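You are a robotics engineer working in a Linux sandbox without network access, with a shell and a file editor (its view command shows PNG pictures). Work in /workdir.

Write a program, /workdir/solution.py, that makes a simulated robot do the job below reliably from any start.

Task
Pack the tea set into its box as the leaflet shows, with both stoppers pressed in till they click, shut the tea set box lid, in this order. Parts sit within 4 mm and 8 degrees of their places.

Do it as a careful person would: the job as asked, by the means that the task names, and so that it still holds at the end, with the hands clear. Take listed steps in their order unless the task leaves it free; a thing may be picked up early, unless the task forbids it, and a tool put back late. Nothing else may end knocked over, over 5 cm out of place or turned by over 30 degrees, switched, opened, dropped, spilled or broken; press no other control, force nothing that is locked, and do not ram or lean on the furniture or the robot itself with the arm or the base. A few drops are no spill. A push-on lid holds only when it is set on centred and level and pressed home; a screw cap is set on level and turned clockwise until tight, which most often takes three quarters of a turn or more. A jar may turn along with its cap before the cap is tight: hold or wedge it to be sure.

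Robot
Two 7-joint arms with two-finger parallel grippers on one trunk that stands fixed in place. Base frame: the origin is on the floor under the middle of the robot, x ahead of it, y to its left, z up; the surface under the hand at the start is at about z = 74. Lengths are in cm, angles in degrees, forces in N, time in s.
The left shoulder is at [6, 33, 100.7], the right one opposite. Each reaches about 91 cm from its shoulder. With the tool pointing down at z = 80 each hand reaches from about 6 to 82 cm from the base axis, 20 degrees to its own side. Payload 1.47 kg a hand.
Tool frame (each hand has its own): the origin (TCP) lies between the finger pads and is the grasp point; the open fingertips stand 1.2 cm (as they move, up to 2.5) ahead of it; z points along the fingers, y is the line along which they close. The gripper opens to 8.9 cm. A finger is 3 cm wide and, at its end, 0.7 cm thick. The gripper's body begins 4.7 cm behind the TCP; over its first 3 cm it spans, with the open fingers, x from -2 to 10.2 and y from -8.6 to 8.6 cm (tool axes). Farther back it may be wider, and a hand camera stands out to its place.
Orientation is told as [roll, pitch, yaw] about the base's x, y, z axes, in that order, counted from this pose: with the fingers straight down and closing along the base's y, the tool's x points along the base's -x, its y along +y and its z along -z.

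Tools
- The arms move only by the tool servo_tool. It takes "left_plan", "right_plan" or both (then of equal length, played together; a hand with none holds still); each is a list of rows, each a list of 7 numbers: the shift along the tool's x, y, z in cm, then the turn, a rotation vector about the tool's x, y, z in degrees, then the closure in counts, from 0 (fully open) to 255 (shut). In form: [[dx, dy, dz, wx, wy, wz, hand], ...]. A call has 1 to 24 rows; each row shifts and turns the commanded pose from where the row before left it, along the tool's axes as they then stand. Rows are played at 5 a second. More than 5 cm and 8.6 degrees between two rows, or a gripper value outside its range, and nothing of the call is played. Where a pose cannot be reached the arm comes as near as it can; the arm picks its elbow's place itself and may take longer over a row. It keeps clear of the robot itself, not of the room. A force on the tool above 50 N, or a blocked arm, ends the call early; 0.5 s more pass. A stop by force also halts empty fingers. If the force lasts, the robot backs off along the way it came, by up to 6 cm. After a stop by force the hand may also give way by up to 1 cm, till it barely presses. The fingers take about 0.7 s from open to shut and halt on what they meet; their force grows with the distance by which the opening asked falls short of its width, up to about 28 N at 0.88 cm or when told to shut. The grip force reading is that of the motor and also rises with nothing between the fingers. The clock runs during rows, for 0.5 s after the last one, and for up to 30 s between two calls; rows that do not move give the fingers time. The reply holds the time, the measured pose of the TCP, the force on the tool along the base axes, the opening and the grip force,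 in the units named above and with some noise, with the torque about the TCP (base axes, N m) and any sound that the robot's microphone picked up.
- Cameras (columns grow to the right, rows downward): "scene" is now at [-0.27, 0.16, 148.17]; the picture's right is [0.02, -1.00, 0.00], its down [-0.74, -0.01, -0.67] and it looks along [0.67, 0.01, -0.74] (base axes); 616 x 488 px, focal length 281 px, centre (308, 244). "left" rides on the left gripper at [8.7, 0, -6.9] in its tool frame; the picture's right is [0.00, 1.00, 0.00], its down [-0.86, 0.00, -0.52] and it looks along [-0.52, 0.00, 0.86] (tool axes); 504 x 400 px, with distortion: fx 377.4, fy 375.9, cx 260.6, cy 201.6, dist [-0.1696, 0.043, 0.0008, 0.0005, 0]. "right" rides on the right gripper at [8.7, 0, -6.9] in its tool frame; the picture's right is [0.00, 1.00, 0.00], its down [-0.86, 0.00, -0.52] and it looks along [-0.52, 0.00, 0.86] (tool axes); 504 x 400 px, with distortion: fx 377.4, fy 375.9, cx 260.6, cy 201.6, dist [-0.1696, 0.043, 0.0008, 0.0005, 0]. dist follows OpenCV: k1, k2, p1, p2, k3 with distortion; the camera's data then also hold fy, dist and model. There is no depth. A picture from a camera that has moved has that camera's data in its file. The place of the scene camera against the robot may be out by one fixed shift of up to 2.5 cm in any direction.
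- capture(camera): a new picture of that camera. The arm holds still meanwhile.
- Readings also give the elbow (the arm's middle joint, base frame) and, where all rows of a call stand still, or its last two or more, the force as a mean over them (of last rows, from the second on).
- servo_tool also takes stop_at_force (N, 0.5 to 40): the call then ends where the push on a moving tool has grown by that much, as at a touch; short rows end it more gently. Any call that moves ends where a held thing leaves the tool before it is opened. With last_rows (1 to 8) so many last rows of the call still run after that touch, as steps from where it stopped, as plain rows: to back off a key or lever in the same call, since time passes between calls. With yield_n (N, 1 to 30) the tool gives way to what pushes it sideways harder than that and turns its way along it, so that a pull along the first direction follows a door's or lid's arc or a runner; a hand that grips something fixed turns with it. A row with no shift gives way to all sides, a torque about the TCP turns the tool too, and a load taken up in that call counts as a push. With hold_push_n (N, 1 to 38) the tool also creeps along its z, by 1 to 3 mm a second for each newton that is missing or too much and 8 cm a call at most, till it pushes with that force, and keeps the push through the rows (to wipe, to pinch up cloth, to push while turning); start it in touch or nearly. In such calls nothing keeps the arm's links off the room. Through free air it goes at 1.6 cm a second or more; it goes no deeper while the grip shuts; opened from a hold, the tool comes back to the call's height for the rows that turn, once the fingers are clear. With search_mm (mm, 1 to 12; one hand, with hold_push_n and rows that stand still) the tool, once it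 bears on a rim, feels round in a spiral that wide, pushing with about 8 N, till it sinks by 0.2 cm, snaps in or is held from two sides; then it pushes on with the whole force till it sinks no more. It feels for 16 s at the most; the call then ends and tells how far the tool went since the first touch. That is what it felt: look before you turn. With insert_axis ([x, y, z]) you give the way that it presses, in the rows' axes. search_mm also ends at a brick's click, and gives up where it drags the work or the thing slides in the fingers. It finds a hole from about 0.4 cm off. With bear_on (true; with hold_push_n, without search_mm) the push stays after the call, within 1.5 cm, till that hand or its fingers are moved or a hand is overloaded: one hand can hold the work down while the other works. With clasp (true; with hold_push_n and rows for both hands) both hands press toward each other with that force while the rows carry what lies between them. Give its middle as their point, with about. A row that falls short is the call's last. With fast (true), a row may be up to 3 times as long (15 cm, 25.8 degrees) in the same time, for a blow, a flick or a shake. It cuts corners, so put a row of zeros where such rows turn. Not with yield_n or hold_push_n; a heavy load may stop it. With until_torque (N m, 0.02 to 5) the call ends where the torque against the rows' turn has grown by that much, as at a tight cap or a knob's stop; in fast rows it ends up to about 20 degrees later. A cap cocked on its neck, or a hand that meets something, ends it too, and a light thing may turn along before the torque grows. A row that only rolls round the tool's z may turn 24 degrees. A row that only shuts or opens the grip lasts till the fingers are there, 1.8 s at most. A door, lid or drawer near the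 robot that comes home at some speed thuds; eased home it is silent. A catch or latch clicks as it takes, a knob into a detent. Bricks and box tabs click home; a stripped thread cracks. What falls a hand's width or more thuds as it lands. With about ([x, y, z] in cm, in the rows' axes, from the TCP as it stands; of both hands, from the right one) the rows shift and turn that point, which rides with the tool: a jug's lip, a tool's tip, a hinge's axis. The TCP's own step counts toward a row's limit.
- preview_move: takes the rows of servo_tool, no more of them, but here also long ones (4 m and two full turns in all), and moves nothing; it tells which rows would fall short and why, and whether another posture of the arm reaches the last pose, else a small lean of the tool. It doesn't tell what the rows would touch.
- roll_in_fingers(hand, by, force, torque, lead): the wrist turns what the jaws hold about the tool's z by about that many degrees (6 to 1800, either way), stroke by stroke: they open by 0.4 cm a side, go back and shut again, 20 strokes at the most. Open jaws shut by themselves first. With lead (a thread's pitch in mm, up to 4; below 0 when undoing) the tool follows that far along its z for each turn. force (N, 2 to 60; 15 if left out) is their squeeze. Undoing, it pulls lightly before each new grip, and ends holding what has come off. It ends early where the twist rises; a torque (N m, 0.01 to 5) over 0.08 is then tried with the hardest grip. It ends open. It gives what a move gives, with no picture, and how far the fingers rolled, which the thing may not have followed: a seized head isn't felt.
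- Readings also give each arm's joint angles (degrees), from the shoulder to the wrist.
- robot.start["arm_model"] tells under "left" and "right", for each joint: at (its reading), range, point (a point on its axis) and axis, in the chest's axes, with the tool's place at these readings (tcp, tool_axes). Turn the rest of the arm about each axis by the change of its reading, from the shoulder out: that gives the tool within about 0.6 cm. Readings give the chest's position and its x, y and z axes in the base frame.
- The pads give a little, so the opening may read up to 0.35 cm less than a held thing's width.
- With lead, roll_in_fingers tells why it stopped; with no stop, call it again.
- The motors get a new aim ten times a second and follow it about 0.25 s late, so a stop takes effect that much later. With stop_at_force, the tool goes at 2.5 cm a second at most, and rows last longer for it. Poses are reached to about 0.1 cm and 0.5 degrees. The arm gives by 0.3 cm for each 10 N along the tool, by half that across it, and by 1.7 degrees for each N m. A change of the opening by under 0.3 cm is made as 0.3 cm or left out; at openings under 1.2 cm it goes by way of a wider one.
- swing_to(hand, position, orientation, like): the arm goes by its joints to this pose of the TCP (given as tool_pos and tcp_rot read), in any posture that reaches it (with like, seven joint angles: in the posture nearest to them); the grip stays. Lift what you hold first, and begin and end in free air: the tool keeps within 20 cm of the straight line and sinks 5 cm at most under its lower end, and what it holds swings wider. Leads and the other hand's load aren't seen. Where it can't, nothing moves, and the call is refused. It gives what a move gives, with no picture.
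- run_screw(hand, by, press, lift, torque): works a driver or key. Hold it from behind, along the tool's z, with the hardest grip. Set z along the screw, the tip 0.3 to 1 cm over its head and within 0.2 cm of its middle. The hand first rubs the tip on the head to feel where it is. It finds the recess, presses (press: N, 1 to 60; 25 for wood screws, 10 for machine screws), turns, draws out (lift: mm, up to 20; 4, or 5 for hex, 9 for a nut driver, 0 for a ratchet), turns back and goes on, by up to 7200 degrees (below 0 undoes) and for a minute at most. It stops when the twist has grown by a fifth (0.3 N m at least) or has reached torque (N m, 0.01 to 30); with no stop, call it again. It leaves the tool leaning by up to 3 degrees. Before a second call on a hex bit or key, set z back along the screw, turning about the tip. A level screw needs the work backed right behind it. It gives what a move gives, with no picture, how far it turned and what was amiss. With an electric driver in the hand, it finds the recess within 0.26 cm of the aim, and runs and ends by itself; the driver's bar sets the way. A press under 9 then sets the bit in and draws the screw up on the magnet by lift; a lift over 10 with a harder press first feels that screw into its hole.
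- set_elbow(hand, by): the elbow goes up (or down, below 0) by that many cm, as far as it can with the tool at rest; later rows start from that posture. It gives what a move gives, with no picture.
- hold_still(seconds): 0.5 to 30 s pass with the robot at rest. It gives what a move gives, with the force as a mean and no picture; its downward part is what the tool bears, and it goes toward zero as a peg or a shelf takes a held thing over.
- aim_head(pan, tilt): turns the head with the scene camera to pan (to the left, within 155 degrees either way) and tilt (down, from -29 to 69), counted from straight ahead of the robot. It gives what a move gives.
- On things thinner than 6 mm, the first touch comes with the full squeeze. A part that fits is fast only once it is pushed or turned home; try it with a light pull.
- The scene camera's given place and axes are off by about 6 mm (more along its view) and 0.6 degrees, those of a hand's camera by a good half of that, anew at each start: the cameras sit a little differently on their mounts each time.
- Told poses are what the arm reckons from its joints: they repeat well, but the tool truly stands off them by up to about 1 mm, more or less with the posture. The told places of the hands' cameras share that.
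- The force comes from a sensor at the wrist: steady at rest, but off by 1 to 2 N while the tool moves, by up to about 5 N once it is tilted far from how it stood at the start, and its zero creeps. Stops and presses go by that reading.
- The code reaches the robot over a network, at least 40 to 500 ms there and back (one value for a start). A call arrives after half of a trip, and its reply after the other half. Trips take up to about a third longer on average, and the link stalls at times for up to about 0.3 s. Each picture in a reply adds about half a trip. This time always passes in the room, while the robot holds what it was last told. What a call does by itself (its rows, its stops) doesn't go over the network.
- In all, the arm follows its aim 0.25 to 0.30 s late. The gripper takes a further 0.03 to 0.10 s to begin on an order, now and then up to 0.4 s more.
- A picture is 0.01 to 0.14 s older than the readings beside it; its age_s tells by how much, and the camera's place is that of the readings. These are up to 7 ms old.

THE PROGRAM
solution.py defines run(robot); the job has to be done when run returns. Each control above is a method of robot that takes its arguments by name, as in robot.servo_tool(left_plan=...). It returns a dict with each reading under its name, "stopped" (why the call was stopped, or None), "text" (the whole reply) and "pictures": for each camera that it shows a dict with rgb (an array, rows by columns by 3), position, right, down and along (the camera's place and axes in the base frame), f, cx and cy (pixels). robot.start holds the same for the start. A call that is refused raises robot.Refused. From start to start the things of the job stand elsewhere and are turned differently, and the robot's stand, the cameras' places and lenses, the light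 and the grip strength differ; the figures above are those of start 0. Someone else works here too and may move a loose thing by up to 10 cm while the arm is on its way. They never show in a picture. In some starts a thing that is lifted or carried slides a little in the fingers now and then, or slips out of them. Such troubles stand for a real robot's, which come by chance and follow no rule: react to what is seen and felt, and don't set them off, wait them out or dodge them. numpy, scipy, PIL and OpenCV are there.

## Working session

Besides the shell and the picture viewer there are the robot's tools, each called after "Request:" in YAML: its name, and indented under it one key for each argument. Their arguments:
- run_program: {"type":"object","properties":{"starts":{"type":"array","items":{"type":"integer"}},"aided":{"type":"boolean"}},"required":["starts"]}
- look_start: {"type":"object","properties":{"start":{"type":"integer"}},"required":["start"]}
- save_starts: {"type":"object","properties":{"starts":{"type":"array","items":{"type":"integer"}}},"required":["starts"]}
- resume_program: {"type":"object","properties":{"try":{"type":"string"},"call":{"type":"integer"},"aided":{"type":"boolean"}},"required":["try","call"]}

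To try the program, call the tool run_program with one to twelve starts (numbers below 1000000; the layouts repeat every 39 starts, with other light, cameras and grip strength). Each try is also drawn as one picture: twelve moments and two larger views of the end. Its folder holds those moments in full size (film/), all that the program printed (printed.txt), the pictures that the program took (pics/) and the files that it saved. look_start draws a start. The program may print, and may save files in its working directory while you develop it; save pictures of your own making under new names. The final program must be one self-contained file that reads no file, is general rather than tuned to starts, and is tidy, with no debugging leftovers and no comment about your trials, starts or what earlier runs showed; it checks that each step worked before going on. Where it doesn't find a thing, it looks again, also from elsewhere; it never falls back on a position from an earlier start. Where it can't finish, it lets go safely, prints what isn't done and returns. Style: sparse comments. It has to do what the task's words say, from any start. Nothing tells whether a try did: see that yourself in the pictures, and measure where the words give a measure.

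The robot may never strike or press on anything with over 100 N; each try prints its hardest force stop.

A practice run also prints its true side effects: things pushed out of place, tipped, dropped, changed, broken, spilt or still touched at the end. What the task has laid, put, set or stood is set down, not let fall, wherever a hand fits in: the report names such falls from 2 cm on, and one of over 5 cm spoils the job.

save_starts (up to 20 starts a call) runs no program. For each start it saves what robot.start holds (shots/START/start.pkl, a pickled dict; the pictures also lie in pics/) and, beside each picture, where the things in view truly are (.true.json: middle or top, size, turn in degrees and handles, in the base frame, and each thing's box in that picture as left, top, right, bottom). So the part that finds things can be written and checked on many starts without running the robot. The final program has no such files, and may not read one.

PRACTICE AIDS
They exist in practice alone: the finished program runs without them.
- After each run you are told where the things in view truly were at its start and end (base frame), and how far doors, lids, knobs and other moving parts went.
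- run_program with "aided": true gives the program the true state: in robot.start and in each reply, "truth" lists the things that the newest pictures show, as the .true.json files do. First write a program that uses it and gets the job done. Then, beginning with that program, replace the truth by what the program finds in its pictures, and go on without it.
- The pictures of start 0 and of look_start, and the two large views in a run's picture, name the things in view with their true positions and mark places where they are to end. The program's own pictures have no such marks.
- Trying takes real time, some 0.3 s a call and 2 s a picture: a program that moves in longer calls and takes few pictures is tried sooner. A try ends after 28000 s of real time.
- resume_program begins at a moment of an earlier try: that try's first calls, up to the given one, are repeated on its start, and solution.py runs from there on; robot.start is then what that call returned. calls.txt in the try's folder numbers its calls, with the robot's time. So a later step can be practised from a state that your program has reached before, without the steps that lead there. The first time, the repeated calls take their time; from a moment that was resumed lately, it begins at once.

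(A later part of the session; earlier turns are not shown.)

```bash
cd /workdir; cat src/a_models.py
```

```text
"""Pack the tea set into its box as the leaflet shows, then shut the lid.

Units are cm, degrees and N. A tool state is (x, y, z, heading, tilt): the TCP, the compass
direction of the hand's camera side, and how far the fingers swing up toward that side.
"""
import copy
import itertools
from collections import Counter
from contextlib import contextmanager, suppress
from dataclasses import dataclass, field, replace

import cv2
import numpy as np
from scipy import ndimage
from scipy.optimize import minimize
from scipy.sparse.csgraph import dijkstra
from scipy.spatial.transform import Rotation

TABLE, TABLE_DEPTH = 74.0, 70.0
UP = np.array([0.0, 0.0, 1.0])
DOWN = np.diag([-1.0, 1.0, -1.0])
SIDES = {'left': 1, 'right': -1}
OPEN, HOVER = 8.88, 4.0
SQUEEZE, LEEWAY = 1.0, 1.2      # by how much the fingers shut past a part's width, and open beyond it


class Mishap(Exception):
    """A step did not work out."""


# ---------------------------------------------------------------- geometry

def sin(a):
    return np.sin(np.radians(a))


def cos(a):
    return np.cos(np.radians(a))


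def wrap(a, period=360):
    return (a + period / 2) % period - period / 2


def bearing(v):
    return np.degrees(np.arctan2(v[..., 1], v[..., 0]))


def norm(v):
    return np.linalg.norm(v, axis=-1)


def grid(*axes):
    return np.stack(np.meshgrid(*axes, indexing='ij'), -1).reshape(-1, len(axes)).astype(float)


def frame(position=(0, 0, 0), turn=(0, 0, 0)):
    """4x4 transform from a position and a rotation vector, or a turn about z."""
    T = np.eye(4)
    T[:3, 3] = position
    T[:3, :3] = cv2.Rodrigues(np.radians(UP * turn if np.isscalar(turn) else np.array(turn, float)))[0]
    return T


def apply(T, points):
    return np.asarray(points, float) @ np.swapaxes(T[..., :3, :3], -1, -2) + (
        T[:3, 3] if T.ndim == 2 else T[:, None, :3, 3])


def inverse(T):
    return np.linalg.inv(T)


def twist(T):
    return np.r_[T[:3, 3], Rotation.from_matrix(T[:3, :3]).as_rotvec(degrees=True)]


def yaw_of(T):
    return float(bearing(T[:2, 0]))


def lean_of(T):
    return float(np.degrees(np.arccos(np.clip(T[2, 2], -1, 1))))


def tool_frame(state):
    state = np.asarray(state, float)
    ch, sh, ct, st = cos(state[..., 3]), sin(state[..., 3]), cos(state[..., 4]), sin(state[..., 4])
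    T = np.zeros(state.shape[:-1] + (4, 4))
    T[..., :3, 0] = np.stack([ch * ct, sh * ct, st], -1)
    T[..., :3, 1] = np.stack([sh, -ch, 0 * sh], -1)
    T[..., :3, 2] = np.stack([ch * st, sh * st, -ct], -1)
    T[..., :3, 3] = state[..., :3]
    T[..., 3, 3] = 1
    return T


def shifted(state, by):
    out = np.array(state, float)
    out[..., :3] += by
    return out


def backed_off(state, distance):
    return shifted(state, -distance * tool_frame(state)[..., :3, 2])


def between(a, b, step, turn):
    """States after a up to b, no farther apart than step and turn."""
    d = np.subtract(b, a)
    n = int(np.ceil(max(norm(d[:3]) / step, norm(d[3:]) / turn, 1e-6)))
    return a + np.arange(1, n + 1)[:, None] / n * d


def circle(r, z, n=32, centre=(0, 0)):
    a = np.arange(n) * 360 / n
    return np.c_[centre[0] + r * cos(a), centre[1] + r * sin(a), np.full(n, z)]


def outline(corners, step=None, closed=True):
    """Edge samples (point, tangent) along a polygon whose inside lies to its left."""
    corners = np.array(corners, float)
    if step is None:
        tangent = np.roll(corners, -1, 0) - np.roll(corners, 1, 0) if closed else np.gradient(corners, axis=0)
        return np.stack([corners, tangent / norm(tangent)[:, None]], 1)
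    ends = zip(corners, np.roll(corners, -1, 0) if closed else corners[1:])
    return np.array([(a + (b - a) * (i + 0.5) / n, (b - a) / norm(b - a)) for a, b in ends
                     for n in [int(np.ceil(norm(b - a) / step))] for i in range(n)])


def rectangle(x0, x1, y0, y1, z):
    return np.array([(x0, y0, z), (x1, y0, z), (x1, y1, z), (x0, y1, z)], float)


def cuboid(T, x, y, z):
    """A convex solid as six planes (normal, offset)."""
    normals = np.r_[T[:3, :3].T, -T[:3, :3].T]
    return np.c_[normals, normals @ T[:3, 3] + [x[1], y[1], z[1], -x[0], -y[0], -z[0]]]


# ---------------------------------------------------------------- the things

# Ranges of hue, saturation and brightness (in logs of the channels' ratios), counted from the table's.
ANY = (-999, 999)
GLARE, MIRRORED_BOX = (ANY, (0, 0.13), (0.15, 9)), ((110, 190), (0.1, 0.7), (-1.3, -0.45))
COLOURS = {
    'celadon': [((0, 56), (0.1, 0.4), ANY)],
    'orange': [((124, 152), (0.42, 1.4), ANY)],
    'clay': [((143, 167), (0.14, 0.45), (-1.3, -0.1))],
    'bamboo': [((110, 128), (0.33, 0.78), ANY)],
    'white': [((70, 140), (0.035, 0.17), (-0.25, 9)), GLARE],
    'black': [(ANY, (0, 0.13), (-9, -0.25)), MIRRORED_BOX],
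    'gloss': [(ANY, (0, 0.3), (-1.25, -0.3)), MIRRORED_BOX],
    'glare': [GLARE],
    'mesh': [(ANY, (0, 0.11), (-0.5, 9))],
    'leaf': [((50, 115), (0.15, 0.7), ANY), GLARE],
    'shade': [(ANY, ANY, (-9, -0.2))],
    'hollow': [(ANY, (0, 0.15), (-9, -0.85))],
}
NO_EDGES = np.zeros((0, 2, 3))


@dataclass(eq=False)
class Kind:
    name: str
    colour: str
    profile: list               # (radius, height) from the foot up
    width: float                # between the pads
    tips: float                 # height of the fingertips over the foot
    contact: float              # height at which the pads bear
    heart: tuple                # (radius, height, colour) of a telling patch on top
    rings: list = ()            # (radius, height) of edges inside the silhouette
    marks: np.ndarray = None    # edges that show how it is turned
    period: int = 0             # turn after which it looks the same, 0 if round
    askew: dict = None          # the cost of each allowed heading of the grip against its x axis
    lobes: list = ()            # (x, radius, foot, top) of what stands out from the body
    cloud: np.ndarray = None
    tubes: list = ()

    def __post_init__(self):
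        self.r, self.z = np.array(self.profile, float).T
        self.radius, self.height = self.r.max(), self.z.max()
        self.askew = self.askew or dict.fromkeys(range(0, 360, 15), 0)
        self.round, self.belly = self.cloud is None, self.z[self.r == self.radius].max()
        self.body = np.vstack([circle(r, z, 56) for r, z in self.profile]) if self.round else self.cloud
        # The upright walls of the black glaze mirror the table, so only what lies above them shows.
        self.cloud = self.body[self.body[:, 2] >= self.belly * (self.colour == 'black')]
        self.patch = ('hollow', self.height) if self.heart[2] == 'hollow' else (self.colour, self.cloud[:, 2].mean())
        self.inner = np.concatenate([NO_EDGES] + [outline(circle(r, z)) for r, z in self.rings])
        self.marks = NO_EDGES if self.marks is None else self.marks
        self.columns = np.array([(0, self.radius, 0, self.height), *self.lobes])
        self.hull = np.vstack([circle(r, z, 8, (x, 0)) for x, r, *ends in self.columns for z in ends] + [(0, 0, 0)])
        self.extent = np.abs(self.hull[:, 0]).max()


def pot_tubes():
    """Middle line and radius of the handle and of the spout."""
    a = np.linspace(60, 275, 24)
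    handle = np.c_[-4.1 + 1.23 * cos(a), 0 * a, 2.88 + 1.32 * sin(a), 0 * a + 0.42]
    return [handle, np.linspace((3.45, 0, 3.75, 0.78), (3.95, 0, 4.45, 0.36), 5)]


def pitcher_marks():
    """The outer and the inner edge of the rim, with the lip."""
    a = np.arange(-180, 180, 4)
    lip = np.exp(-(a / 18)**2)
    return np.r_[outline(np.c_[-(2.6 + 0.51 * lip) * cos(a), -(2.6 + 0.51 * lip) * sin(a), 0 * a + 5.15]),
                 outline(np.c_[-2.25 * cos(a), -2.25 * sin(a), 5.11 - 0.79 * lip][::-1])]


def pet_marks():
    corners = [(1.42, 0, 2.7), (0.8, 0.46, 2.75), (0.54, 0.54, 2.75), (0.46, 0.8, 2.75)]
    return outline(np.vstack([apply(frame(turn=a), corners) for a in range(0, 360, 90)]), 0.3)


def caddy(colour):
    return Kind(f'{colour} caddy', colour, [(2.0, 0), (2.67, 0.67), (2.77, 1.0), (2.77, 3.3), (2.73, 3.56),
                                            (2.0, 4.5), (2.0, 5.0)], 5.45, 2.7, 3.1,
                (1.3, 5.0, 'hollow' if colour == 'black' else 'shade'), [(1.66, 5.0)])


def stopper(colour):
    return Kind(f'{colour} stopper', colour, [(1.3, 0), (1.55, 0.8), (2.05, 0.82), (2.05, 1.97), (1.98, 2.05),
                                              (1.0, 2.2)], 4.05, 1.05, 1.7,
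                (1.0, 2.2, 'gloss' if colour == 'black' else 'glare'))


SIDEWAYS = {a + b: 1.2 * (abs(b) > 30) for a in (0, 180) for b in (-45, -30, 0, 30, 45)}
POT = Kind('pot', 'celadon', [(1.9, 0), (2.95, 0.57), (3.53, 1.59), (3.65, 2.5), (3.45, 3.33), (3.06, 4.0),
                              (2.14, 4.76)], 7.2, 2.3, 2.55, (1.3, 4.54, 'shade'), [(1.7, 4.54)],
           outline(circle(0.21, 4.55, 10, (4.04, 0))), 360, SIDEWAYS, [(-4.75, 1.0, 1.2, 4.6), (3.4, 1.0, 2.0, 4.8)],
           tubes=pot_tubes())
PITCHER = Kind('pitcher', 'celadon', [(2.04, 0), (2.86, 0.97), (2.91, 1.25), (2.91, 2.53), (2.5, 4.2), (2.61, 5.1),
                                      (2.5, 5.25)], 5.2, 4.2, 4.9, (1.5, 5.07, 'shade'), [(2.25, 5.07)],
               pitcher_marks(), 360, SIDEWAYS)
STRAINER = Kind('strainer', 'celadon', [(1.62, 0), (1.98, 0.95), (2.91, 1.14), (2.97, 2.3), (2.8, 2.43)],
                5.9, 1.2, 2.0, (0.9, 0.94, 'mesh'), [(1.67, 0.94)])
POT_LID = Kind('pot lid', 'celadon', [(1.45, 0), (1.6, 0.65), (2.01, 0.78), (2.02, 0.9), (1.7, 1.2), (0.4, 1.5),
                                      (0.56, 2.15), (0.38, 2.6), (0.1, 2.74)], 1.15, 1.6, 2.15, (1.4, 1.3, 'celadon'), (),
               outline(circle(0.16, 1.33, 8, (1.02, 0))), 360)
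CUP = Kind('cup', 'celadon', [(1.3, 0), (2.05, 0.67), (2.26, 1.15), (2.38, 2.4), (2.55, 2.8), (2.45, 2.94)],
           5.05, 1.95, 2.7, (1.0, 1.5, 'celadon'))
PET = Kind('tea pet', 'orange', [(1.36, 0), (1.84, 0.35), (2.0, 0.6), (2.03, 1.3), (1.95, 1.95), (1.83, 2.19),
                                 (1.1, 2.44)], 4.0, 1.05, 1.45, (0.55, 2.75, 'leaf'), (), pet_marks(), 90)
REST = Kind('lid rest', 'clay', [(1.57, 0), (1.66, 0.3), (1.68, 0.6), (1.4, 1.6), (1.58, 2.48), (1.52, 2.58)],
            3.1, 1.4, 2.3, (0.7, 2.6, 'clay'))
SCOOP = Kind('scoop', 'bamboo', [(1.5, 0), (1.5, 1.5)], 3.0, 0.65, 1.25, (0.8, 0.5, 'bamboo'),
             period=180, askew={0: 0, 180: 0}, lobes=[(x, 1.7, 0, 1.5) for x in (-4.4, -2.2, 2.2, 4.4)],
             cloud=np.array([(x, 1.5 * cos(a), 1.5 - 1.5 * sin(a)) for x in (-5.5, 5.5) for a in range(0, 181, 15)]))
WHITE_CADDY, BLACK_CADDY = caddy('white'), caddy('black')
STOPPERS = WHITE_STOPPER, BLACK_STOPPER = stopper('white'), stopper('black')
# Leans at which a part that has fallen may come to rest, besides upright and upside down.
SIDE_RESTS = {WHITE_CADDY: [90], BLACK_CADDY: [90], PITCHER: [96], REST: [92], PET: [98], POT_LID: [134],
              WHITE_STOPPER: [47, 90], BLACK_STOPPER: [47, 90]}
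FAINT = {BLACK_CADDY: 1.35, BLACK_STOPPER: 1.12, POT: 1.15}    # makes up for edges that hardly show

# The box: origin on the table under its middle, y toward the hinge.
HALF_X, HALF_Y, RIM, FOAM = 18.2, 11.2, 3.7, 3.38
LID_DEPTH, LID_WALL, LID_OPEN = 4.5, 0.45, 108
LEAFLET = np.array([(-21, -9.65, 0), (21, -9.65, 0), (21, 5.7, 26.5), (-21, 5.7, 26.5)])     # its printed face


@dataclass(eq=False)
class Seat:
    kind: Kind
    at: tuple                   # of the part's foot, in the box or on its host
    radius: float = 0           # of the pocket
    host: Kind = None


SEATS = [Seat(WHITE_CADDY, (13.7, 6, 0.8), 2.865), Seat(BLACK_CADDY, (-13.7, 6, 0.8), 2.865),
         Seat(PITCHER, (6.1, 6, 0.8), 3.03), Seat(POT, (-3, 6, 0.8), 3.785),
         Seat(WHITE_STOPPER, (0, 0, 4.2), host=WHITE_CADDY), Seat(BLACK_STOPPER, (0, 0, 4.2), host=BLACK_CADDY),
         Seat(STRAINER, (0, 0, 4.2), host=PITCHER), Seat(POT_LID, (0, 0, 3.85), host=POT),
         Seat(REST, (12, -0.9, 2.2), 1.82), Seat(SCOOP, (0.5, -1.3, 2.8)), Seat(PET, (-12, -0.9, 2.2), 2.16),
         *[Seat(CUP, (5.85 * (i - 2.5), -7.1, 1.9), 2.48) for i in range(6)]]
KINDS = list(dict.fromkeys(seat.kind for seat in SEATS))


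def box_edges():
    pockets = np.concatenate([outline(circle(s.radius, FOAM, 40, s.at)) for s in SEATS if s.radius])
    slot = (np.abs(pockets[:, 0, 0] + 3) < 4) & (np.abs(pockets[:, 0, 1] - 6) < 1.5)
    return np.r_[pockets[~slot], outline(rectangle(-5.14, 6.14, -2.94, 0.34, FOAM), 0.4),
                 outline([(-6.9, 7.05, FOAM), (-9.1, 7.05, FOAM), (-9.1, 4.95, FOAM), (-6.9, 4.95, FOAM)], 0.4, False)]


BOX_EDGES = box_edges()
WALL_EDGES = outline(rectangle(0.4 - HALF_X, HALF_X - 0.4, 0.4 - HALF_Y, HALF_Y - 0.4, FOAM)[::-1], 1.0)


def lid_frame(box, angle):
    """Origin on the hinge, y away from it along the lid, z out through the lid's top."""
    return box @ frame((0, HALF_Y, RIM), (-angle, 0, 0)) @ frame(turn=180)


@dataclass
class Handle:
    """A place at which the lid can be pinched, along its hinge."""
    point: tuple
    width: float
    places: tuple               # where across the pad the point may lie
    follows: bool               # whether the hand should turn with the lid, or let it pivot in the fingers

    @property
    def gape(self):
        return self.width + 1.6


TAB = Handle((0, 23.55, 0.3), 3.2, (-1.2, -0.95, -0.5, 0, 0.5, 0.95), False)
LID_SIDES = [Handle((x * (HALF_X - LID_WALL / 2), y, 0.9), LID_WALL, (0,), True) for x in (1, -1) for y in (9, 12, 15, 19)]


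@dataclass(eq=False)
class Part:
    kind: Kind
    pose: np.ndarray
    votes: dict = field(default_factory=dict)
    trust: float = 0            # how sure it is that it stands there
    weight: float = 0           # how well its place was seen
    turn_weight: float = 0      # how well its turn was seen
    seat: Seat = None

    @property
    def sure(self):
        return self.trust > 0.5 or self.seat is not None

    @property
    def at(self):
        return self.pose[:3, 3]

    @property
    def toppled(self):
        return lean_of(self.pose) > 12

    @property
    def width(self):
        return 2 * self.kind.radius if self.toppled else self.kind.width

    @property
    def gape(self):
        return min(self.width + LEEWAY, OPEN)

    def columns(self):
        """The room that it takes up, as upright cylinders (middle of the top, radius)."""
        if not self.toppled:
            return [(apply(self.pose, (x, 0, top)), r) for x, r, _, top in self.kind.columns]
        points = apply(self.pose, self.kind.body)
        top = np.r_[points[:, :2].mean(0), points[:, 2].max()]
        return [(top, norm((points - top)[:, :2]).max())]
```

```bash
cd /workdir/dev; cat pics.py grid.py tr.sh; cat ../runs/043_start54/printed.txt | head -30; ./tr.sh 043_start54 30 140 170
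```

```text
from load import *
import pickle,glob
def pics(run):
    P=pickle.load(open(glob.glob(f"/workdir/runs/{run}"+("" if "start" in run else "*")+f"/pics.pkl")[0],'rb'))
    for p in P: p['pic']['rgb']=cv2.imdecode(p['pic']['rgb'],1)
    return P
def mkview(p,eye=None):
    v=View(p['pic'],p['balance'] if p['balance'] is not None else (0,0))
    if p['side']!='scene':
        v.mount(p['eye'] if eye is None else eye); b=finger_balls(p['opening']); v.cover_balls(apply(p['tool'],b[:,:3]),b[:,3]+0.4)
    return v
class Canvas:
    def __init__(s,p,k=2): s.k=k; s.im=cv2.resize(p['pic']['rgb'][...,::-1],None,fx=k,fy=k,interpolation=cv2.INTER_CUBIC)
    def dots(s,px,c,r=1):
        for x in np.reshape(px,(-1,2)):
            if np.isfinite(x).all() and abs(x).max()<3000: cv2.circle(s.im,tuple((((x+0.5)*s.k-0.5)*16).round().astype(int).tolist()),int(r*16),c,-1,cv2.LINE_AA,4)
    def out(s,t=''):
        im=np.ascontiguousarray(s.im[::-1,::-1]); cv2.putText(im,str(t),(5,20),0,0.6,(0,0,255),2); return im
def sheet(ims,cols,f='/workdir/dev/v.png'):
    ims=list(ims)
    while len(ims)%cols: ims.append(np.zeros_like(ims[0]))
    cv2.imwrite(f,np.vstack([np.hstack(ims[i:i+cols]) for i in range(0,len(ims),cols)]))
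from pics import *
import sys
P=pics(sys.argv[1]);sheet([Canvas(P[int(i)],0.8).out(i) for i in sys.argv[2:]],3)
#!/bin/sh
# tr.sh RUN FROM TO [width]
awk -v a=$2 -v b=$3 '{ if ($1 ~ /^[0-9]+$/) n=$1; if (n>=a && n<=b) print }' /workdir/runs/$1/trace.txt | sed -E 's/ J \[[^]]*\]//; s/ M \[[^]]*\]//; s/  +/ /g; s/np.float64//g; s/array//g; s/\[ /[/g; s/ \]/]/g; s/stopped in row/STOP row/; s/[a-z_]+>([a-z_]+>[a-z_]+>[a-z_]+)/\1/' | cut -c1-${4:-190}
[68] Setback: the fingers missed the lid
shut 68.0
open 108.0
[97] Setback: the fingers missed the lid
^^^^^
  File "solution.py", line 1679, in park
    self.go(arm, arm.home)
    ~~~~~~~^^^^^^^^^^^^^^^
  File "solution.py", line 1674, in go
    raise Mishap(f'the {arm.side} hand did not arrive: {stopped}')
<run_path>.Mishap: the left hand did not arrive: stopped (left hand): the held thing left the tool; the commanded pose is now the measured one

calls 100 pics 24 cpu 22
30 70 r travel>go>swing 0 [45.16 -57.9 96.95] [0. 45.1 -113.4] F [-0.3 0. -0.4] o 8.88 0.1 
31 PIC 13 right survey>look>look
 ## note missing pot,black stopper,tea pet | extra 
32 74 r park>go>swing 0 [27.96 -47.95 112.05] [-0.2 10. 170.1] F [0.1 -0.2 0.1] o 8.88 0.1 
33 77 l travel>go>swing 0 [57.21 45.46 96.94] [0.1 45. 112.3] F [0.1 0.3 0.] o 8.88 0.0 
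34 PIC 14 left survey>look>look
 ## note missing tea pet | extra 
35 80 l travel>go>swing 0 [61.64 41.28 93.65] [0. 60. 134.4] F [0. 0.4 -0.9] o 8.88 0.1 
36 PIC 15 left survey>look>look
 ## note missing tea pet | extra 
37 82 l travel>go>swing 0 [53.73 44.43 88.99] [0.1 75. 102.6] F [0. 0.6 -0.4] o 8.88 0.0 
38 PIC 16 left survey>look>look
 ## note missing tea pet | extra 
39 84 l travel>go>swing 0 [50.94 41.06 93.65] [-0.2 60.2 113.4] F [0.2 0.2 0.] o 8.88 0.0 
40 PIC 17 left survey>look>look
 ## note missing tea pet,cup | extra 
41 87 l travel>go>swing 0 [45.33 35.58 98.94] [-0.1 58.4 95.] F [0. -0.1 0.] o 8.88 0.0 
42 89 l travel>go>swing 0 [33.51 9.86 98.63] [0.3 31. 48.7] F [0.1 0.3 -0.5] o 8.88 0.1 
43 PIC 18 left survey>look>look
 ## note missing tea pet | extra 
44 92 l travel>go>swing 0 [55.25 29.74 111.35] [0.2 35.8 65.1] F [0.1 0. -0.4] o 8.88 0.1 
45 94 l travel>go>swing 0 [70.48 39.67 97.07] [-0.1 45. 102.] F [0.2 0.2 -0.4] o 8.88 0.1 
46 PIC 19 left survey>look>look
 ## note missing | extra 
47 101 l travel>go>grip 1 [70.48 39.8 96.97] [-0.1 45. 102.] F [0.4 0.1 -0.2] o 2.08 0.1 
48 103 l travel>go>swing 0 [69.14 46.04 103.25] [-0.1 45. 102.1] F [0.5 0.2 -0.3] o 2.08 0.0 
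49 108 l travel>go>swing 0 [61.32 25.87 106.36] [-0.3 47.7 -137.4] F [-0.2 -0.1 0.] o 2.08 0.1 
50 109 l travel>go>swing 0 [53.76 21.3 89.9] [0.1 47.9 -88.5] F [0.2 -0.2 -0.3] o 2.08 0.0 
51 PIC 20 left take_lid>look>look
52 111 l take_lid>align>line 3 [53.77 22.4 88.97] [0.1 47.9 -88.5] F [0.3 0.1 -0.3] o 2.08 0.0 
53 113 l lower_lid>take_lid>line 7 [53.72 24.26 87.3] [0.1 47.9 -88.5] F [0.2 -0.2 -0.6] o 2.08 0.0 
54 114 l lower_lid>take_lid>grip 1 [53.72 24.26 87.3] [-0.1 47.9 -88.8] F [-0.2 0.1 -0.4] o 0.4 26.5 
55 115 l bring_lid_to>lower_lid>swing_lid 3 [53.73 23.11 87.49] [-0.2 54.6 -88.9] F [-1.3 1.7 -0.7] o 0.4 25.9 
56 117 l bring_lid_to>lower_lid>swing_lid 3 [53.71 21.81 87.54] [0. 61.2 -88.7] F [-1.2 0.8 -0.7] o 0.4 26.3 
57 118 l bring_lid_to>lower_lid>swing_lid 3 [53.69 20.63 87.46] [0.4 67.7 -88.5] F [-0.3 1.4 -0.9] o 0.4 26.0 
58 119 l bring_lid_to>lower_lid>swing_lid 3 [53.72 19.44 87.25] [0.1 74.4 -88.5] F [-0.9 2.1 2.1] o 0.4 26.5 
59 120 l bring_lid_to>lower_lid>swing_lid 3 [53.75 18.22 86.88] [0.3 81.1 -88.3] F [-0.5 2. 1.3] o 0.4 26.3 
60 121 l bring_lid_to>lower_lid>swing_lid 2 [53.74 17.66 86.65] [0.2 84.3 -88.3] F [-0.9 2. 1.3] o 0.4 26.1 
61 123 r travel>go>grip 1 [28.01 -47.97 112.03] [-0.2 10. 170.1] F [0. 0.3 -0.2] o 4.88 0.1 
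62 126 r travel>go>swing 0 [72.05 8.29 101.86] [0.1 64.2 -88.7] F [-0.4 -0.1 -0.5] o 4.88 0.1 
63 PIC 21 right take_lid>look>look
 settle box agree 0.99 d [0.12 -0.31 -0.02] rot [0. 0. 0.58]
64 128 r take_lid>align>line 3 [72.14 9.32 101.14] [0.1 64.2 -88.2] F [-0.8 0. -0.6] o 4.88 0.0 
65 130 r lower_lid>take_lid>line 7 [72.07 11.6 100.01] [0.2 64.2 -88.1] F [-0.8 0. -1.] o 4.88 0.0 
66 131 r lower_lid>take_lid>grip 1 [72.07 11.59 100.05] [0.2 64.2 -88.1] F [-0.6 -0.1 -0.6] o 2.56 0.0 
67 132 r check_lid>let_lid_go>grip 1 [72.01 11.58 100.07] [0.2 64.2 -88.1] F [-0.7 0.1 -0.5] o 4.77 0.0 
68 134 r check_lid>let_lid_go>line 5 [72.09 7.92 101.8] [0.2 64.2 -88.1] F [-0.2 -0.1 -0.5] o 4.77 0.0 
!! Setback: the fingers missed the lid
69 138 r park>go>swing 0 [28.06 -47.99 111.99] [-0.1 9.9 170.3] F [0.3 0. 0.] o 4.77 0.0 
70 139 l bring_lid_to>raise_lid>swing_lid 3 [53.71 18.25 87.05] [0.7 78.2 -87.5] F [0.9 1.8 1.2] o 0.4 26.2 
71 140 l bring_lid_to>raise_lid>swing_lid 3 [53.62 19.27 87.35] [0.5 71.7 -87.7] F [0.5 0.6 -2.2] o 0.4 26.5 
72 141 l bring_lid_to>raise_lid>swing_lid 3 [53.62 20.46 87.5] [0.6 65.1 -87.7] F [1.7 -0.7 -1.3] o 0.4 26.4 
73 143 l bring_lid_to>raise_lid>swing_lid 3 [53.67 21.6 87.53] [0.3 58.9 -88.] F [1. -0.3 -1.8] o 0.4 26.6 
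74 144 l bring_lid_to>raise_lid>swing_lid 3 [53.63 22.72 87.5] [0.5 52.5 -88.] F [1.1 -1.9 0.4] o 0.4 25.9 
75 145 l bring_lid_to>raise_lid>swing_lid 2 [53.63 23.36 87.39] [0.3 49.5 -88.1] F [0.3 -1.2 2.2] o 0.4 26.3 
76 146 l swing_lid>let_lid_go>grip 1 [53.6 23.44 87.33] [0.1 49.8 -88.1] F [0.6 -0.3 -0.3] o 2.27 0.1 
77 148 l swing_lid>let_lid_go>line 5 [53.73 20.35 89.94] [0.2 49.7 -88.1] F [0.2 0. -0.4] o 2.27 0.0 
78 153 l travel>go>grip 1 [53.72 20.36 89.92] [0.1 49.7 -88.1] F [0.2 0. -0.3] o 2.0 0.0 
79 154 l travel>go>swing 0 [53.78 21.46 92.39] [-0.1 51.8 -88.4] F [-0.1 0.4 -0.1] o 2.0 0.1 
80 PIC 22 left take_lid>look>look
81 155 l take_lid>align>line 3 [53.76 22.62 91.54] [0. 51.8 -88.3] F [0.3 -0.1 -0.5] o 2.0 0.1 
82 157 l lower_lid>take_lid>line 7 [53.69 24.64 90.01] [0. 51.8 -88.3] F [0.3 0.1 -0.2] o 2.0 0.0 
83 158 l lower_lid>take_lid>grip 1 [53.67 24.65 90.01] [0. 51.8 -88.2] F [-0.8 0.5 -0.2] o 0.4 26.3 
84 160 l lid_lowered>lower_lid>swing_lid 3 [53.71 23.07 90.27] [0.1 57.8 -88.] F [-1.6 1.2 -3.6] o 0.4 26.3 
85 161 l lid_lowered>lower_lid>swing_lid 3 [53.65 21.47 90.36] [0.7 63.1 -87.4] F [-1.2 0.5 -3.] o 0.4 26.6 
86 162 l lid_lowered>lower_lid>swing_lid 3 [53.74 20.02 90.36] [0.7 69.1 -87.2] F [-1.2 2.9 0.7] o 0.4 27.1 
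87 163 l lid_lowered>lower_lid>swing_lid 3 [53.77 18.42 90.22] [0.7 75.1 -87.2] F [-1.7 3. 2.9] o 0.4 26.2 
88 165 l lid_lowered>lower_lid>swing_lid 3 [53.75 16.8 89.92] [0.5 80.9 -87.2] F [-1.2 2.7 4.8] o 0.4 25.5 
89 166 l lid_lowered>lower_lid>swing_lid 3 [53.86 15.27 89.45] [0.7 86.4 -86.9] F [2.3 2.4 6.] o 0.4 26.3 
90 167 l lid_lowered>lower_lid>swing_lid 2 [53.89 14.48 89.13] [0.9 88.9 -86.8] F [3.3 1.8 5.2] o 0.4 26.1 
91 171 r travel>go>swing 0 [72.27 4.78 99.6] [0. 72.2 -88.3] F [-0.8 -0.1 -0.2] o 4.77 0.1 
92 PIC 23 right take_lid>look>look
 settle box agree 0.36 d [0.21 -0.56 -0.06] rot [0. 0. 0.43]
 settle box agree 0.96 d [-0.09 0.09 -0.02] rot [0. 0. -0.87]
 settle box agree 0.96 d [0.03 0.05 -0.01] rot [0. 0. -0.1]
93 173 r take_lid>align>line 2 [72.74 5.36 99.13] [0. 72.2 -86.2] F [-0.9 0. -0.6] o 4.77 0.0 
94 175 r lower_lid>take_lid>line 6 [72.53 7.73 98.33] [0. 72.2 -86.2] F [-0.4 -0.3 -0.3] o 4.77 0.1 
95 176 r lower_lid>take_lid>grip 1 [72.54 7.72 98.34] [0. 72.2 -86.2] F [-0.7 -0.4 -0.4] o 2.56 0.0 
96 177 r check_lid>let_lid_go>grip 1 [72.54 7.72 98.34] [0. 72.2 -86.2] F [-0.5 -0.3 -0.2] o 4.77 0.1 
97 178 r check_lid>let_lid_go>line 5 [72.78 3.89 99.57] [0.1 72.2 -86.1] F [-0.8 -0.2 -0.5] o 4.77 0.1 
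!! Setback: the fingers missed the lid
98 181 l park>go>swing 0 [35.39 10.37 91.29] [-2.6 84.4 -73.] F [1.1 -0.4 -5.4] o 0.4 26.4 
99 184 l park>go>swing 0 [37.88 15.71 93.55] [1. -1. -144.1] F [1.3 0.5 -2.4] o 0.77 27.6 heard: thud 
100 186 l park>go>swing 0 [35.44 41.63 107.85] [0.2 6.9 -162.9] F [0.4 0.4 0.7] o 0.0 22.6 stopped (left hand): the held thing left the tool; the commanded pose is now th
Traceback (most recent call last):
 File "solution.py", line 2385, in run
 try: _run0(_Robot(robot))
 ~~~~~^^^^^^^^^^^^^^^
 File "solution.py", line 2299, in run
 packer.work()
 ~~~~~~~~~~~^^
 File "solution.py", line 2402, in _work
 pk.attempt(f); pk.check_box(); _print('lowered and raised', w.angle)
 ~~~~~~~~~~~~^^
 File "solution.py", line 2366, in w
 r = f(self, *a, **k); _say(' ##', name, show(self, a, r)); return r
 File "solution.py", line 1834, in check_box
 self.park(arm)
 ~~~~~~~~~^^^^^
 File "solution.py", line 1679, in park
 self.go(arm, arm.home)
 ~~~~~~~^^^^^^^^^^^^^^^
 File "solution.py", line 1674, in go
 raise Mishap(f'the {arm.side} hand did not arrive: {stopped}')
<run_path>.Mishap: the left hand did not arrive: stopped (left hand): the held thing left the tool; the commanded pose is now the measured one
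```

```bash
cd /workdir/dev; cat trace.py; cat load.py; cat py; ./py -c "
from pics import *
P=pics('043_start54'); print(P[21].keys())
"; ls ../runs/043_start54 ../runs/043_start54/pics | head -40
```

```text
# ---- development tracing
import pickle, traceback, sys, time
_LOG, _PICS, _TXT = [], [], []
np.set_printoptions(precision=2, suppress=True, linewidth=200)
def _say(*a): _TXT.append(' '.join(str(x) for x in a))
def _elbow(h, out):
    a = copy.copy(next(a for a in _P.arms if a.side == h)); a.reading = out
    return np.round(out[h + '_elbow'] - a.chain.forward(a.chain.solve(a.state[None])[0])[2][0, 3]).astype(int)
class _Robot:
    def __init__(s, r): s.r, s.start, s.Refused, s.n, s.clock, s.truth = r, r.start, r.Refused, 0, 0, []
    def __getattr__(s, name):
        def call(**k):
            out = getattr(s.r, name)(**k); s.n += 1; s.clock = out.get('clock', s.clock)
            who = [f.name for f in traceback.extract_stack()[:-1] if f.name not in ('w', '<module>', 'run', 'work', 'play', 'follow', '_run0') and 'solution' in f.filename][-4:]
            if len(_PICS) >= _LIMIT['pics']: raise _Abort
            if name == 'capture':
                p = dict(out['pictures'][k['camera']]); p['rgb'] = cv2.imencode('.png', p['rgb'])[1]
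                arm = next((a for a in _P.arms if a.side == k['camera']), None); s.truth = out.get('truth', [])
                _PICS.append(dict(n=s.n, who=who, pic=p, side=k['camera'], truth=s.truth, tool=arm and arm.pose, opening=arm and float(arm.read('opening')), eye=arm and arm.eye.copy(), balance=arm and arm.balance.copy(),
                                  box=_P.world.box.copy(), angle=_P.world.angle, load=arm and arm.load and (arm.load.kind.name, arm.load.pose.copy()), parts=[(q.kind.name, q.pose.copy(), q.seat and SEATS.index(q.seat)) for q in _P.world.parts]))
                _say(s.n, 'PIC', len(_PICS) - 1, k['camera'], '>'.join(who))
            else:
                h = k.get('hand') or ('left' if 'left_plan' in k else 'right')
                heard = [l for l in out['text'].splitlines() if l.startswith('heard')]
                _say(s.n, '%.0f' % s.clock, h[0], '>'.join(who), len(k.get(h + '_plan', [])), np.array(out[h + '_tool_pos']), np.array(out[h + '_tcp_rot']), 'F', np.array(out[h + '_wrist_force']), 'o', out[h + '_opening'], out[h + '_grip_force'], 'J', np.round(out[h + '_joint angles']).astype(int), 'M', np.array(out[h + '_moment']), *heard, (out['stopped'] or '')[:90])
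            return out
        return call
def _wrap(name):
    f = globals()[name]
    def w(view, *a, **k):
        r = f(view, *a, **k)
        caller = sys._getframe(1).f_code.co_name
        if caller not in ('fit_part', 'judge', 'find_pockets', 'turn_of', 'any_way_up'):
            T0 = a[1] if name != 'find_pockets' else a[0]; B = k.get('axes', a[5] if len(a) > 5 else None); B = T0 if B is None else B
            _say('   ', caller, getattr(a[0], 'name', 'box'), 'agree %.2f' % r[1], 'd', twist(inverse(B) @ r[0] @ inverse(T0) @ B)[:3], 'rot', B[:3, :3].T @ Rotation.from_matrix(r[0][:3, :3] @ T0[:3, :3].T).as_rotvec(degrees=True))
        return r
    globals()[name] = w
for _n in ('fit', 'fit_part', 'find_pockets'): _wrap(_n)
_judge = judge
def judge(view, guesses):
    o = _judge(view, guesses)
    if sys._getframe(1).f_code.co_name == 'inspect': _say('    judge', [(v.kind.name, round(float(v.score), 2), round(float(v.shown), 2), (v.pose - guesses[0][1])[:2, 3].round(2).tolist()) for v in o])
    return o
_print = print
class _Abort(BaseException): pass
_LIMIT = dict(pics=150, prints=10)
_NP = [0]
def print(*a):
    _say('!!', *a); _print('[%d]' % _P.robot.n, *a); _NP[0] += 1
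    if _NP[0] == _LIMIT['prints']: _LIMIT['pics'] = 0; raise _Abort
def _true(part):
    tr = _P.robot.truth; box = [t for t in tr if t['name'] == 'tea set box']; key = part.kind.name.split()[-1]
    ts = [t for t in tr if t['name'].endswith(key)]
    if not ts: return None
    t = min(ts, key=lambda t: norm(np.array(t['centre']) - apply(part.pose, (0, 0, part.kind.height / 2))))
    ref = _P.world.seat_pose(part.seat) if part.seat else part.pose
    be = np.r_[np.array(box[0]['centre'][:2]) - _P.world.box[:2, 3], 0] if box else np.zeros(3)
    d = (np.array(t['centre']) - be * bool(part.seat) - apply(ref, (-0.75 * (part.kind is POT), 0, part.kind.height / 2))) @ ref[:3, :3]
    return None if norm(d) > 3 else ('true', d.round(2).tolist(), 'yaw', round(wrap(t['yaw'] - yaw_of(ref), part.kind.period or 1e-9)), 'tilt', t.get('tilt'), 'box', be[:2].round(2).tolist())
def _meth(cls, name, show):
    f = getattr(cls, name)
    def w(self, *a, **k):
        r = f(self, *a, **k); _say('  ##', name, show(self, a, r)); return r
    setattr(cls, name, w)
_meth(Packer, 'calibrate', lambda s, a, r: (a[0].eye, a[0].balance, s.world.box[:3, 3], round(yaw_of(s.world.box), 2)))
_meth(World, 'note', lambda s, a, r: 'missing ' + ','.join(k.name for k in s.missing().elements()) + ' | extra ' + ','.join(k.name for k in (Counter(p.kind for p in s.parts) - Counter(q.kind for q in SEATS)).elements()))
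_meth(Packer, 'reach_for', lambda s, a, r: (a[0].kind.name, a[0].at, round(yaw_of(a[0].pose)), r.arm.side, r.take, r.put, r.short, _true(a[0])))
_meth(Packer, 'feel_down', lambda s, a, r: (r, round(a[0].state[2] - a[1][2], 2)))
_meth(Packer, 'check_box', lambda s, a, r: (s.world.angle, s.world.box[:2, 3], yaw_of(s.world.box)))
_meth(Packer, 'seek', lambda s, a, r: (a[1].kind.name, a[1].at, [(t['name'], t['centre'], t.get('tilt')) for t in s.robot.truth if t.get('tilt', 0) > 3 or norm(np.array(t['centre'][:2]) - a[1].at[:2]) < 6]))
_any = any_way_up
def any_way_up(views, kind, point, level):
    T, m = _any(views, kind, point, level); _say('  ## any_way_up', kind.name, level, 'match %.2f lean %.0f dir %.0f' % (m, lean_of(T), bearing(T[:3, 2])), apply(T, UP * kind.height / 2)); return T, m
_meth(Packer, 'sits_well', lambda s, a, r: (a[1].kind.name, bool(r), twist(inverse(s.world.seat_pose(a[1].seat)) @ a[1].pose), _true(a[1])))
_Packer = Packer
def Packer(robot):
    global _P
    _P = _Packer(robot); return _P
_run0 = run
def run(robot):
    t0 = time.process_time()
    try: _run0(_Robot(robot))
    except _Abort: _print('aborted')
    except Exception: _print(traceback.format_exc()[-350:]); _say(traceback.format_exc())
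    finally:
        open('trace.txt', 'w').write('\n'.join(_TXT)); pickle.dump(_PICS, open('pics.pkl', 'wb'))
        np.savez_compressed('map.npz', seen=_P.world.seen, bare=_P.world.bare, clutter=_P.world.clutter)
        _print('calls', _P.robot.n, 'pics', len(_PICS), 'cpu %.0f' % (time.process_time() - t0))
import glob
SRC=''.join(open(f).read() for f in sorted(glob.glob('/workdir/src/*.py')))
open('/tmp/sol_all.py','w').write(SRC)
import sys;sys.path.insert(0,'/tmp')
from sol_all import *
np.set_printoptions(precision=2,suppress=True,linewidth=170)
#!/bin/sh
cd /workdir/dev; PYTHONPATH=/workdir/dev:$PYTHONPATH exec python3 -W ignore "$@"
dict_keys(['n', 'who', 'pic', 'side', 'truth', 'tool', 'opening', 'eye', 'balance', 'box', 'angle', 'load', 'parts'])
../runs/043_start54:
calls.txt
film
film.png
map.npz
pics
pics.pkl
printed.txt
solution.py
trace.txt

../runs/043_start54/pics:
000_left.json
000_left.png
000_right.json
000_right.png
000_scene.json
000_scene.png
002_right.json
002_right.png
005_left.json
005_left.png
006_scene.json
006_scene.png
008_left.json
008_left.png
011_left.json
011_left.png
014_left.json
014_left.png
016_left.json
016_left.png
022_right.json
022_right.png
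025_right.json
025_right.png
027_right.json
027_right.png
030_right.json
030_right.png
```

```bash
cd /workdir; sed -n 1,215p src/c_vision.py; cat src/d_scene.py
```

```text
# ---------------------------------------------------------------- seeing

class View:
    """One picture with its camera. tone holds two tints and the log of the brightness."""

    def __init__(self, picture, balance=(0, 0)):
        self.told = frame(picture['position'])
        self.told[:3, :3] = Rotation.from_matrix(
            np.transpose([picture['right'], picture['down'], picture['along']])).as_matrix()
        self.pose = self.told
        self.focal = np.array([picture['f'], picture.get('fy', picture['f'])])
        self.centre = np.array([picture['cx'], picture['cy']]) - 0.5
        self.dist = np.array(picture.get('dist', np.zeros(5)), float)
        rgb = cv2.GaussianBlur(picture['rgb'].astype(np.float32), (0, 0), 0.8) + 10
        red, green, blue = np.log(rgb).transpose(2, 0, 1)
        self.tone = np.dstack([green - red - balance[0], green - blue - balance[1],
                               np.log(rgb.mean(2))]).astype(np.float32)
        self.size = np.array(red.shape[::-1])
        self.covered = np.zeros(red.shape, np.float32)
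        self.solids = []

    def mount(self, eye):
        self.pose = self.told @ frame(eye[:3], eye[3:6])

    def but(self, **changes):
        other = copy.copy(self)
        other.__dict__.update(changes)
        return other

    @property
    def position(self):
        return self.pose[:3, 3]

    def depth(self, points):
        return (points - self.position) @ self.pose[:3, 2]

    def scale(self, points):
        return self.focal[0] / np.maximum(self.depth(points), 1)

    def project(self, points):
        local = (points - self.position) @ self.pose[:3, :3]
        xy = local[..., :2] / np.maximum(local[..., 2:], 0.5)
        r2 = np.minimum((xy**2).sum(-1, keepdims=True), 2)
        k1, k2, p1, p2, k3 = self.dist
        skew = 2 * xy.prod(-1, keepdims=True) * [p1, p2] + (r2 + 2 * xy**2) * [p2, p1]
        return (xy * (1 + r2 * (k1 + r2 * (k2 + r2 * k3))) + skew) * self.focal + self.centre

    def point_at(self, pixels, z):
        xy = (np.reshape(pixels, (-1, 1, 2)) - self.centre) / self.focal
        xy = cv2.undistortPoints(xy, np.eye(3), self.dist)[:, 0]
        rays = np.c_[xy, np.ones(len(xy))] @ self.pose[:3, :3].T
        return self.position + rays * (z - self.position[2]) / np.minimum(rays[:, 2:], -0.05)

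    def sample(self, pixels, image=None, outside=np.nan):
        image = self.tone if image is None else image
        flat = np.ascontiguousarray(pixels, np.float32).reshape(-1, 2)
        rows = np.resize(flat, (len(flat) // 256 + 1, 256, 2)).astype(np.float32)
        values = cv2.remap(image, rows, None, cv2.INTER_LINEAR, borderValue=(outside,) * 4)
        return values.reshape((-1,) + image.shape[2:])[:len(flat)].reshape(pixels.shape[:-1] + image.shape[2:])

    def cover_balls(self, centres, radii):
        near = self.depth(centres) > radii + 0.5
        for pixel, r in zip(self.project(centres[near]), radii[near] * self.scale(centres[near])):
            cv2.circle(self.covered, tuple(pixel.astype(int).tolist()), int(r), 1, -1)

    def paint(self, points, image, value=1, grow=0):
        if self.depth(points).min() > 1:
            hull = cv2.convexHull(self.project(points).round().astype(np.int32))
            cv2.fillConvexPoly(image, hull, value)
            if grow:
                cv2.polylines(image, [hull], True, value, 2 * grow)

    def shows(self, points):
        return (self.sample(self.project(points), self.covered, 1) < 0.5) & in_sight(self.position, points, self.solids)


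def in_sight(eye, points, solids):
    clear = np.ones(points.shape[:-1], bool)
    for planes in solids:
        start = points @ planes[:, :3].T - planes[:, 3]
        end = eye @ planes[:, :3].T - planes[:, 3]
        share = start / (start - end + 1e-9)
        enter = np.where(start > 0, np.where(end > 0, 2, share), 0).max(-1)
        leave = np.where(end > 0, share, 1).min(-1)
        clear &= enter >= leave
    return clear


def step_size(difference):
    return norm(difference * [2.5, 2.0, 1.0])


def silhouette(view, kind, pose, n=56):
    """Edge samples of the part's outline as this view sees it, in the part's frame."""
    cloud = kind.cloud if lean_of(pose) < 12 else kind.body
    pixels = view.project(apply(pose, cloud))
    hull = cv2.convexHull(pixels.astype(np.float32), clockwise=True, returnPoints=False)[:, 0]
    hull = np.r_[hull, hull[0]]
    run = np.r_[0, np.cumsum(norm(np.diff(pixels[hull], axis=0)))]
    at = (np.arange(n) + 0.5) * run[-1] / n
    i = np.searchsorted(run, at) - 1
    a, b = cloud[hull[i]], cloud[hull[i + 1]]
    points = a + (b - a) * ((at - run[i]) / (run[i + 1] - run[i]))[:, None]
    real = norm(points[:, :2]) < np.interp(points[:, 2], kind.z, kind.r) + 0.05 if kind.round else (
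        np.hypot(points[:, 1], points[:, 2] - 1.5) > 1.4)
    return np.stack([points, (b - a) / norm(b - a)[:, None]], 1)[real]


def on_screen(view, edges, pose):
    """Pixels and outward normals of edge samples, for one pose or a stack of them."""
    pixels = view.project(apply(pose, edges[:, 0]))
    along = view.project(apply(pose, edges[:, 0] + 0.01 * edges[:, 1])) - pixels
    return pixels, along[..., ::-1] * [-1, 1] / (norm(along)[..., None] + 1e-9)


def contrast(view, pixels, normals, reach):
    return np.nan_to_num(step_size(view.sample(pixels - reach * normals) - view.sample(pixels + reach * normals)))


def find_edges(view, edges, pose, span, brighter_outside=False):
    """For each sample, where within span cm of it the picture has a step."""
    points = apply(pose, edges[:, 0])
    pixels, normals = on_screen(view, edges, pose)
    reach = max(2.0, span * float(np.median(view.scale(points))))
    offsets = np.arange(-np.ceil(2 * reach) - 3, np.ceil(2 * reach) + 4) / 2
    lines = view.sample(pixels[:, None] + normals[:, None] * offsets[:, None])
    change = lines[:, 4:] - lines[:, :-4]
    strength = np.nan_to_num(change[..., 2] if brighter_outside else step_size(change))
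    offsets = offsets[2:-2]
    peak = (strength[:, 1:-1] >= strength[:, 2:]) & (strength[:, 1:-1] > strength[:, :-2])
    merit = peak * np.minimum(strength[:, 1:-1], 0.3) * np.exp(-0.7 * (offsets[1:-1] / reach)**2)
    best, rows = merit.argmax(1) + 1, np.arange(len(edges))
    before, top, after = (strength[rows, best + k] for k in (-1, 0, 1))
    offset = offsets[best] + 0.25 * (before - after) / np.minimum(before - 2 * top + after, -1e-6)
    shown = view.shows(points)
    found = shown & (merit.max(1) > 0) & (top > 0.04)
    return edges[found, 0], (pixels + normals * offset[:, None])[found], normals[found], shown.sum()


def misfit(view, pose, found):
    points, pixels, normals, _ = found
    return ((view.project(apply(pose, points)) - pixels) * normals).sum(1)


def adjust(residuals, x, spread, softness):
    """Robust least squares; spread tells how far each unknown is expected to be from zero."""
    free = np.flatnonzero(spread)
    for _ in range(3):
        r = residuals(x)
        J = np.transpose([(residuals(x + 0.01 * np.eye(len(x))[i]) - r) / 0.01 for i in free])
        weighted = J.T / (1 + (r / softness)**2) / softness**2 / 4
        prior = np.asarray(spread, float)[free]**-2
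        x = x.copy()
        x[free] -= np.linalg.solve(weighted @ J + np.diag(prior), weighted @ r + prior * x[free])
    return x


def fit(views, edges_at, pose, spread, spans, brighter_outside=False, axes=None):
    """Move a pose onto the pictures' edges. Gives the pose and the share of edges that agree.

    spread holds three shifts and three turns, in the frame of the given axes or that of the pose.
    """
    basis = pose if axes is None else axes
    offset = inverse(basis) @ pose

    def shift(x):
        return basis @ frame(x[:3], x[3:]) @ offset

    def residuals(x):
        return np.concatenate([misfit(view, shift(x), edges) for view, edges in zip(views, found)])

    x = np.zeros(6)
    for span in spans:
        found = [find_edges(view, edges_at(view, shift(x)), shift(x), span, brighter_outside) for view in views]
        if sum(len(edges[0]) for edges in found) < 8:
            return pose, 0.0
        scale = float(views[-1].scale(shift(x)[:3, 3]))
        x = adjust(residuals, x, spread, max(0.5, 0.25 * span * scale))
    agreeing = (np.abs(residuals(x)) < max(0.9, 0.07 * scale)).sum()
    return shift(x), float(agreeing / max(sum(edges[3] for edges in found), 16))


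def marks_of(view, kind, pose):
    """Edge samples that show how the part is turned, without those that this view hides."""
    eye, edges = apply(inverse(pose), view.position), [kind.marks]
    if kind is PITCHER:
        toward = eye - kind.marks[:, 0]
        return kind.marks[(np.cross(kind.marks[:, 1], UP) * toward).sum(1) < 0.12 * norm(toward)]
    if not kind.tubes:
        return kind.marks
    for tube, side in itertools.product(kind.tubes, (1, -1)):
        out = np.cross(np.gradient(tube[:, :3], axis=0), eye - tube[:, :3])
        edges.append(outline(tube[:, :3] + side * tube[:, 3:] * out / norm(out)[:, None], closed=False))
    edges = np.concatenate(edges)
    rays = edges[:, None, 0] + np.linspace(0, 8, 17)[:, None] * (eye - edges[:, None, 0]) / norm(eye)
    return edges[(norm(rays[..., :2]) > np.interp(rays[..., 2], kind.z, kind.r, 0, 0)).all(1)]


def fit_part(view, kind, pose, spread, spans, marks=False, axes=None):
    def edges_at(_, T):
        return np.r_[silhouette(view, kind, T), kind.inner, marks_of(view, kind, T) if marks else NO_EDGES]
    return fit([view], edges_at, pose, spread, spans, axes=axes)


def crispness(view, pixels, normals, reach, full=0.1):
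    """From 0 to 1, how much more the picture changes across each edge sample than along it."""
    across, along = (contrast(view, pixels, d, reach) for d in (normals, normals[..., ::-1] * [-1, 1]))
    return np.clip((across - along) / full, 0, 1)


def turn_of(view, kind, pose):
    """The pose turned so that the part's marks lie on edges, and how clear a match that is."""
    turns, reach = np.arange(0, kind.period, 2.0), max(1.2, 0.08 * float(view.scale(pose[:3, 3])))


# ---------------------------------------------------------------- the scene from the head

def box_solids(box, angle):
    """What of the box blocks the view."""
    lid, length, wall = lid_frame(box, angle), 2 * HALF_Y, LID_WALL
    across, deep = (-HALF_X, HALF_X), (0, LID_DEPTH)
    return [cuboid(box, across, (-HALF_Y, HALF_Y), (0, FOAM - 0.7)),
            cuboid(lid, across, (0, length), (LID_DEPTH - wall, LID_DEPTH)),
            cuboid(lid, across, (0, wall), deep), cuboid(lid, across, (length - wall, length), deep),
            cuboid(lid, (-HALF_X, wall - HALF_X), (0, length), deep),
            cuboid(lid, (HALF_X - wall, HALF_X), (0, length), deep)]


def box_corners(box, angle):
    return (apply(box, grid((-HALF_X, HALF_X), (-HALF_Y, HALF_Y), (0, RIM))),
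            apply(lid_frame(box, angle), grid((-HALF_X, HALF_X), (0, 2 * HALF_Y), (0, LID_DEPTH))))


def box_coloured(view):
    tone = view.tone
    return ((tone[..., 0] < -0.45) | (tone[..., 1] > 0.5)) & (tone[..., 2] > 3.4)


def box_drawn(view, box, angle):
    drawn = np.zeros(view.covered.shape, np.uint8)
    for corners in box_corners(box, angle):
        view.paint(corners, drawn)
    return drawn > 0


def find_box(view, near=None):
    """The box's pose and lid's angle that best cover the picture's red and yellow, and how well they do."""
    labels, count = ndimage.label(ndimage.binary_opening(ndimage.binary_fill_holes(box_coloured(view)), iterations=2))
    if near is None:
        yellow, red = (np.bincount(labels[where], minlength=count + 2)[1:]
                       for where in (view.tone[..., 1] > 0.6, view.tone[..., 0] < -0.6))
        mask = labels == np.minimum(10 * yellow, red).argmax() + 1
    else:
        pieces = np.isin(labels, labels[box_drawn(view, near, 0) & (labels > 0)])
        mask = ndimage.binary_fill_holes(ndimage.binary_closing(pieces, iterations=16))
    if not mask.any():
        return frame(), LID_OPEN, 0.0

    def mismatch(x, angle):
        drawn = box_drawn(view, frame((x[0], x[1], TABLE), x[2]), angle)
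        return -np.count_nonzero(mask & drawn) / np.count_nonzero(mask | drawn)

    def settle(seed, angle):
        options = dict(initial_simplex=seed + np.diag([4, 4, 12, 0])[:, :3], xatol=0.1, fatol=0.002)
        result = minimize(mismatch, seed, angle, method='Nelder-Mead', options=options)
        return frame((*result.x[:2], TABLE), result.x[2]), angle, -result.fun

    if near is None:
        x, y, _ = view.point_at(np.argwhere(mask).mean(0)[::-1], TABLE + 8)[0]
        fits = [settle((x + 7 * sin(a), y - 7 * cos(a), a), LID_OPEN) for a in range(0, 360, 30)]
    else:
        fits = [settle((*near[:2, 3], yaw_of(near)), angle) for angle in (0, LID_OPEN)]
    return max(fits, key=lambda found: found[2])


def find_table(view, box):
    """Where the table ends toward the robot and on the left."""
    def darkening(points, columns):
        light = np.median(view.sample(view.project(points), outside=0)[:, 2].reshape(-1, columns), 1)
        return ((light[:-4] - light[4:]) * (light[4:] > 0)).argmax() + 2

    xs, ys = np.arange(box[0, 3] - 10, 12, -0.5), np.arange(box[1, 3] + 22, box[1, 3] + 65, 0.5)
    front = xs[darkening(grid(xs, np.linspace(-40, 35, 40), [TABLE]), 40)]
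    return front, ys[darkening(grid(ys, front + np.linspace(2, 25, 20), [TABLE])[:, [1, 0, 2]], 20)]


def find_leaflet(view, box, back):
    """The leaflet that stands along the table's back: with its y toward the wall."""
    edges = outline(LEAFLET, 2)
    best = np.array([back - 13, box[1, 3], -90])
    for steps in ((np.arange(-5, 4.1), np.arange(-62, 63), (-3, 0, 3)), [np.arange(-1.5, 1.6, 0.5)] * 3):
        options = best + grid(*steps)
        poses = np.array([frame((x, y, TABLE), a) for x, y, a in options])
        pixels, normals = on_screen(view, edges, poses)
        inside, outside = view.sample(pixels - 1.5 * normals), view.sample(pixels + 1.5 * normals)
        step = np.clip(inside[..., 2] - outside[..., 2], -0.05, 0.2) * (norm(inside[..., :2]) < 0.15)
        step[(norm(inside[..., :2]) > 0.4) | (norm(outside[..., :2]) > 0.4)] = 0.03
        best = options[np.nan_to_num(step).mean(1).argmax()]
    return frame((*best[:2], TABLE), best[2])
```

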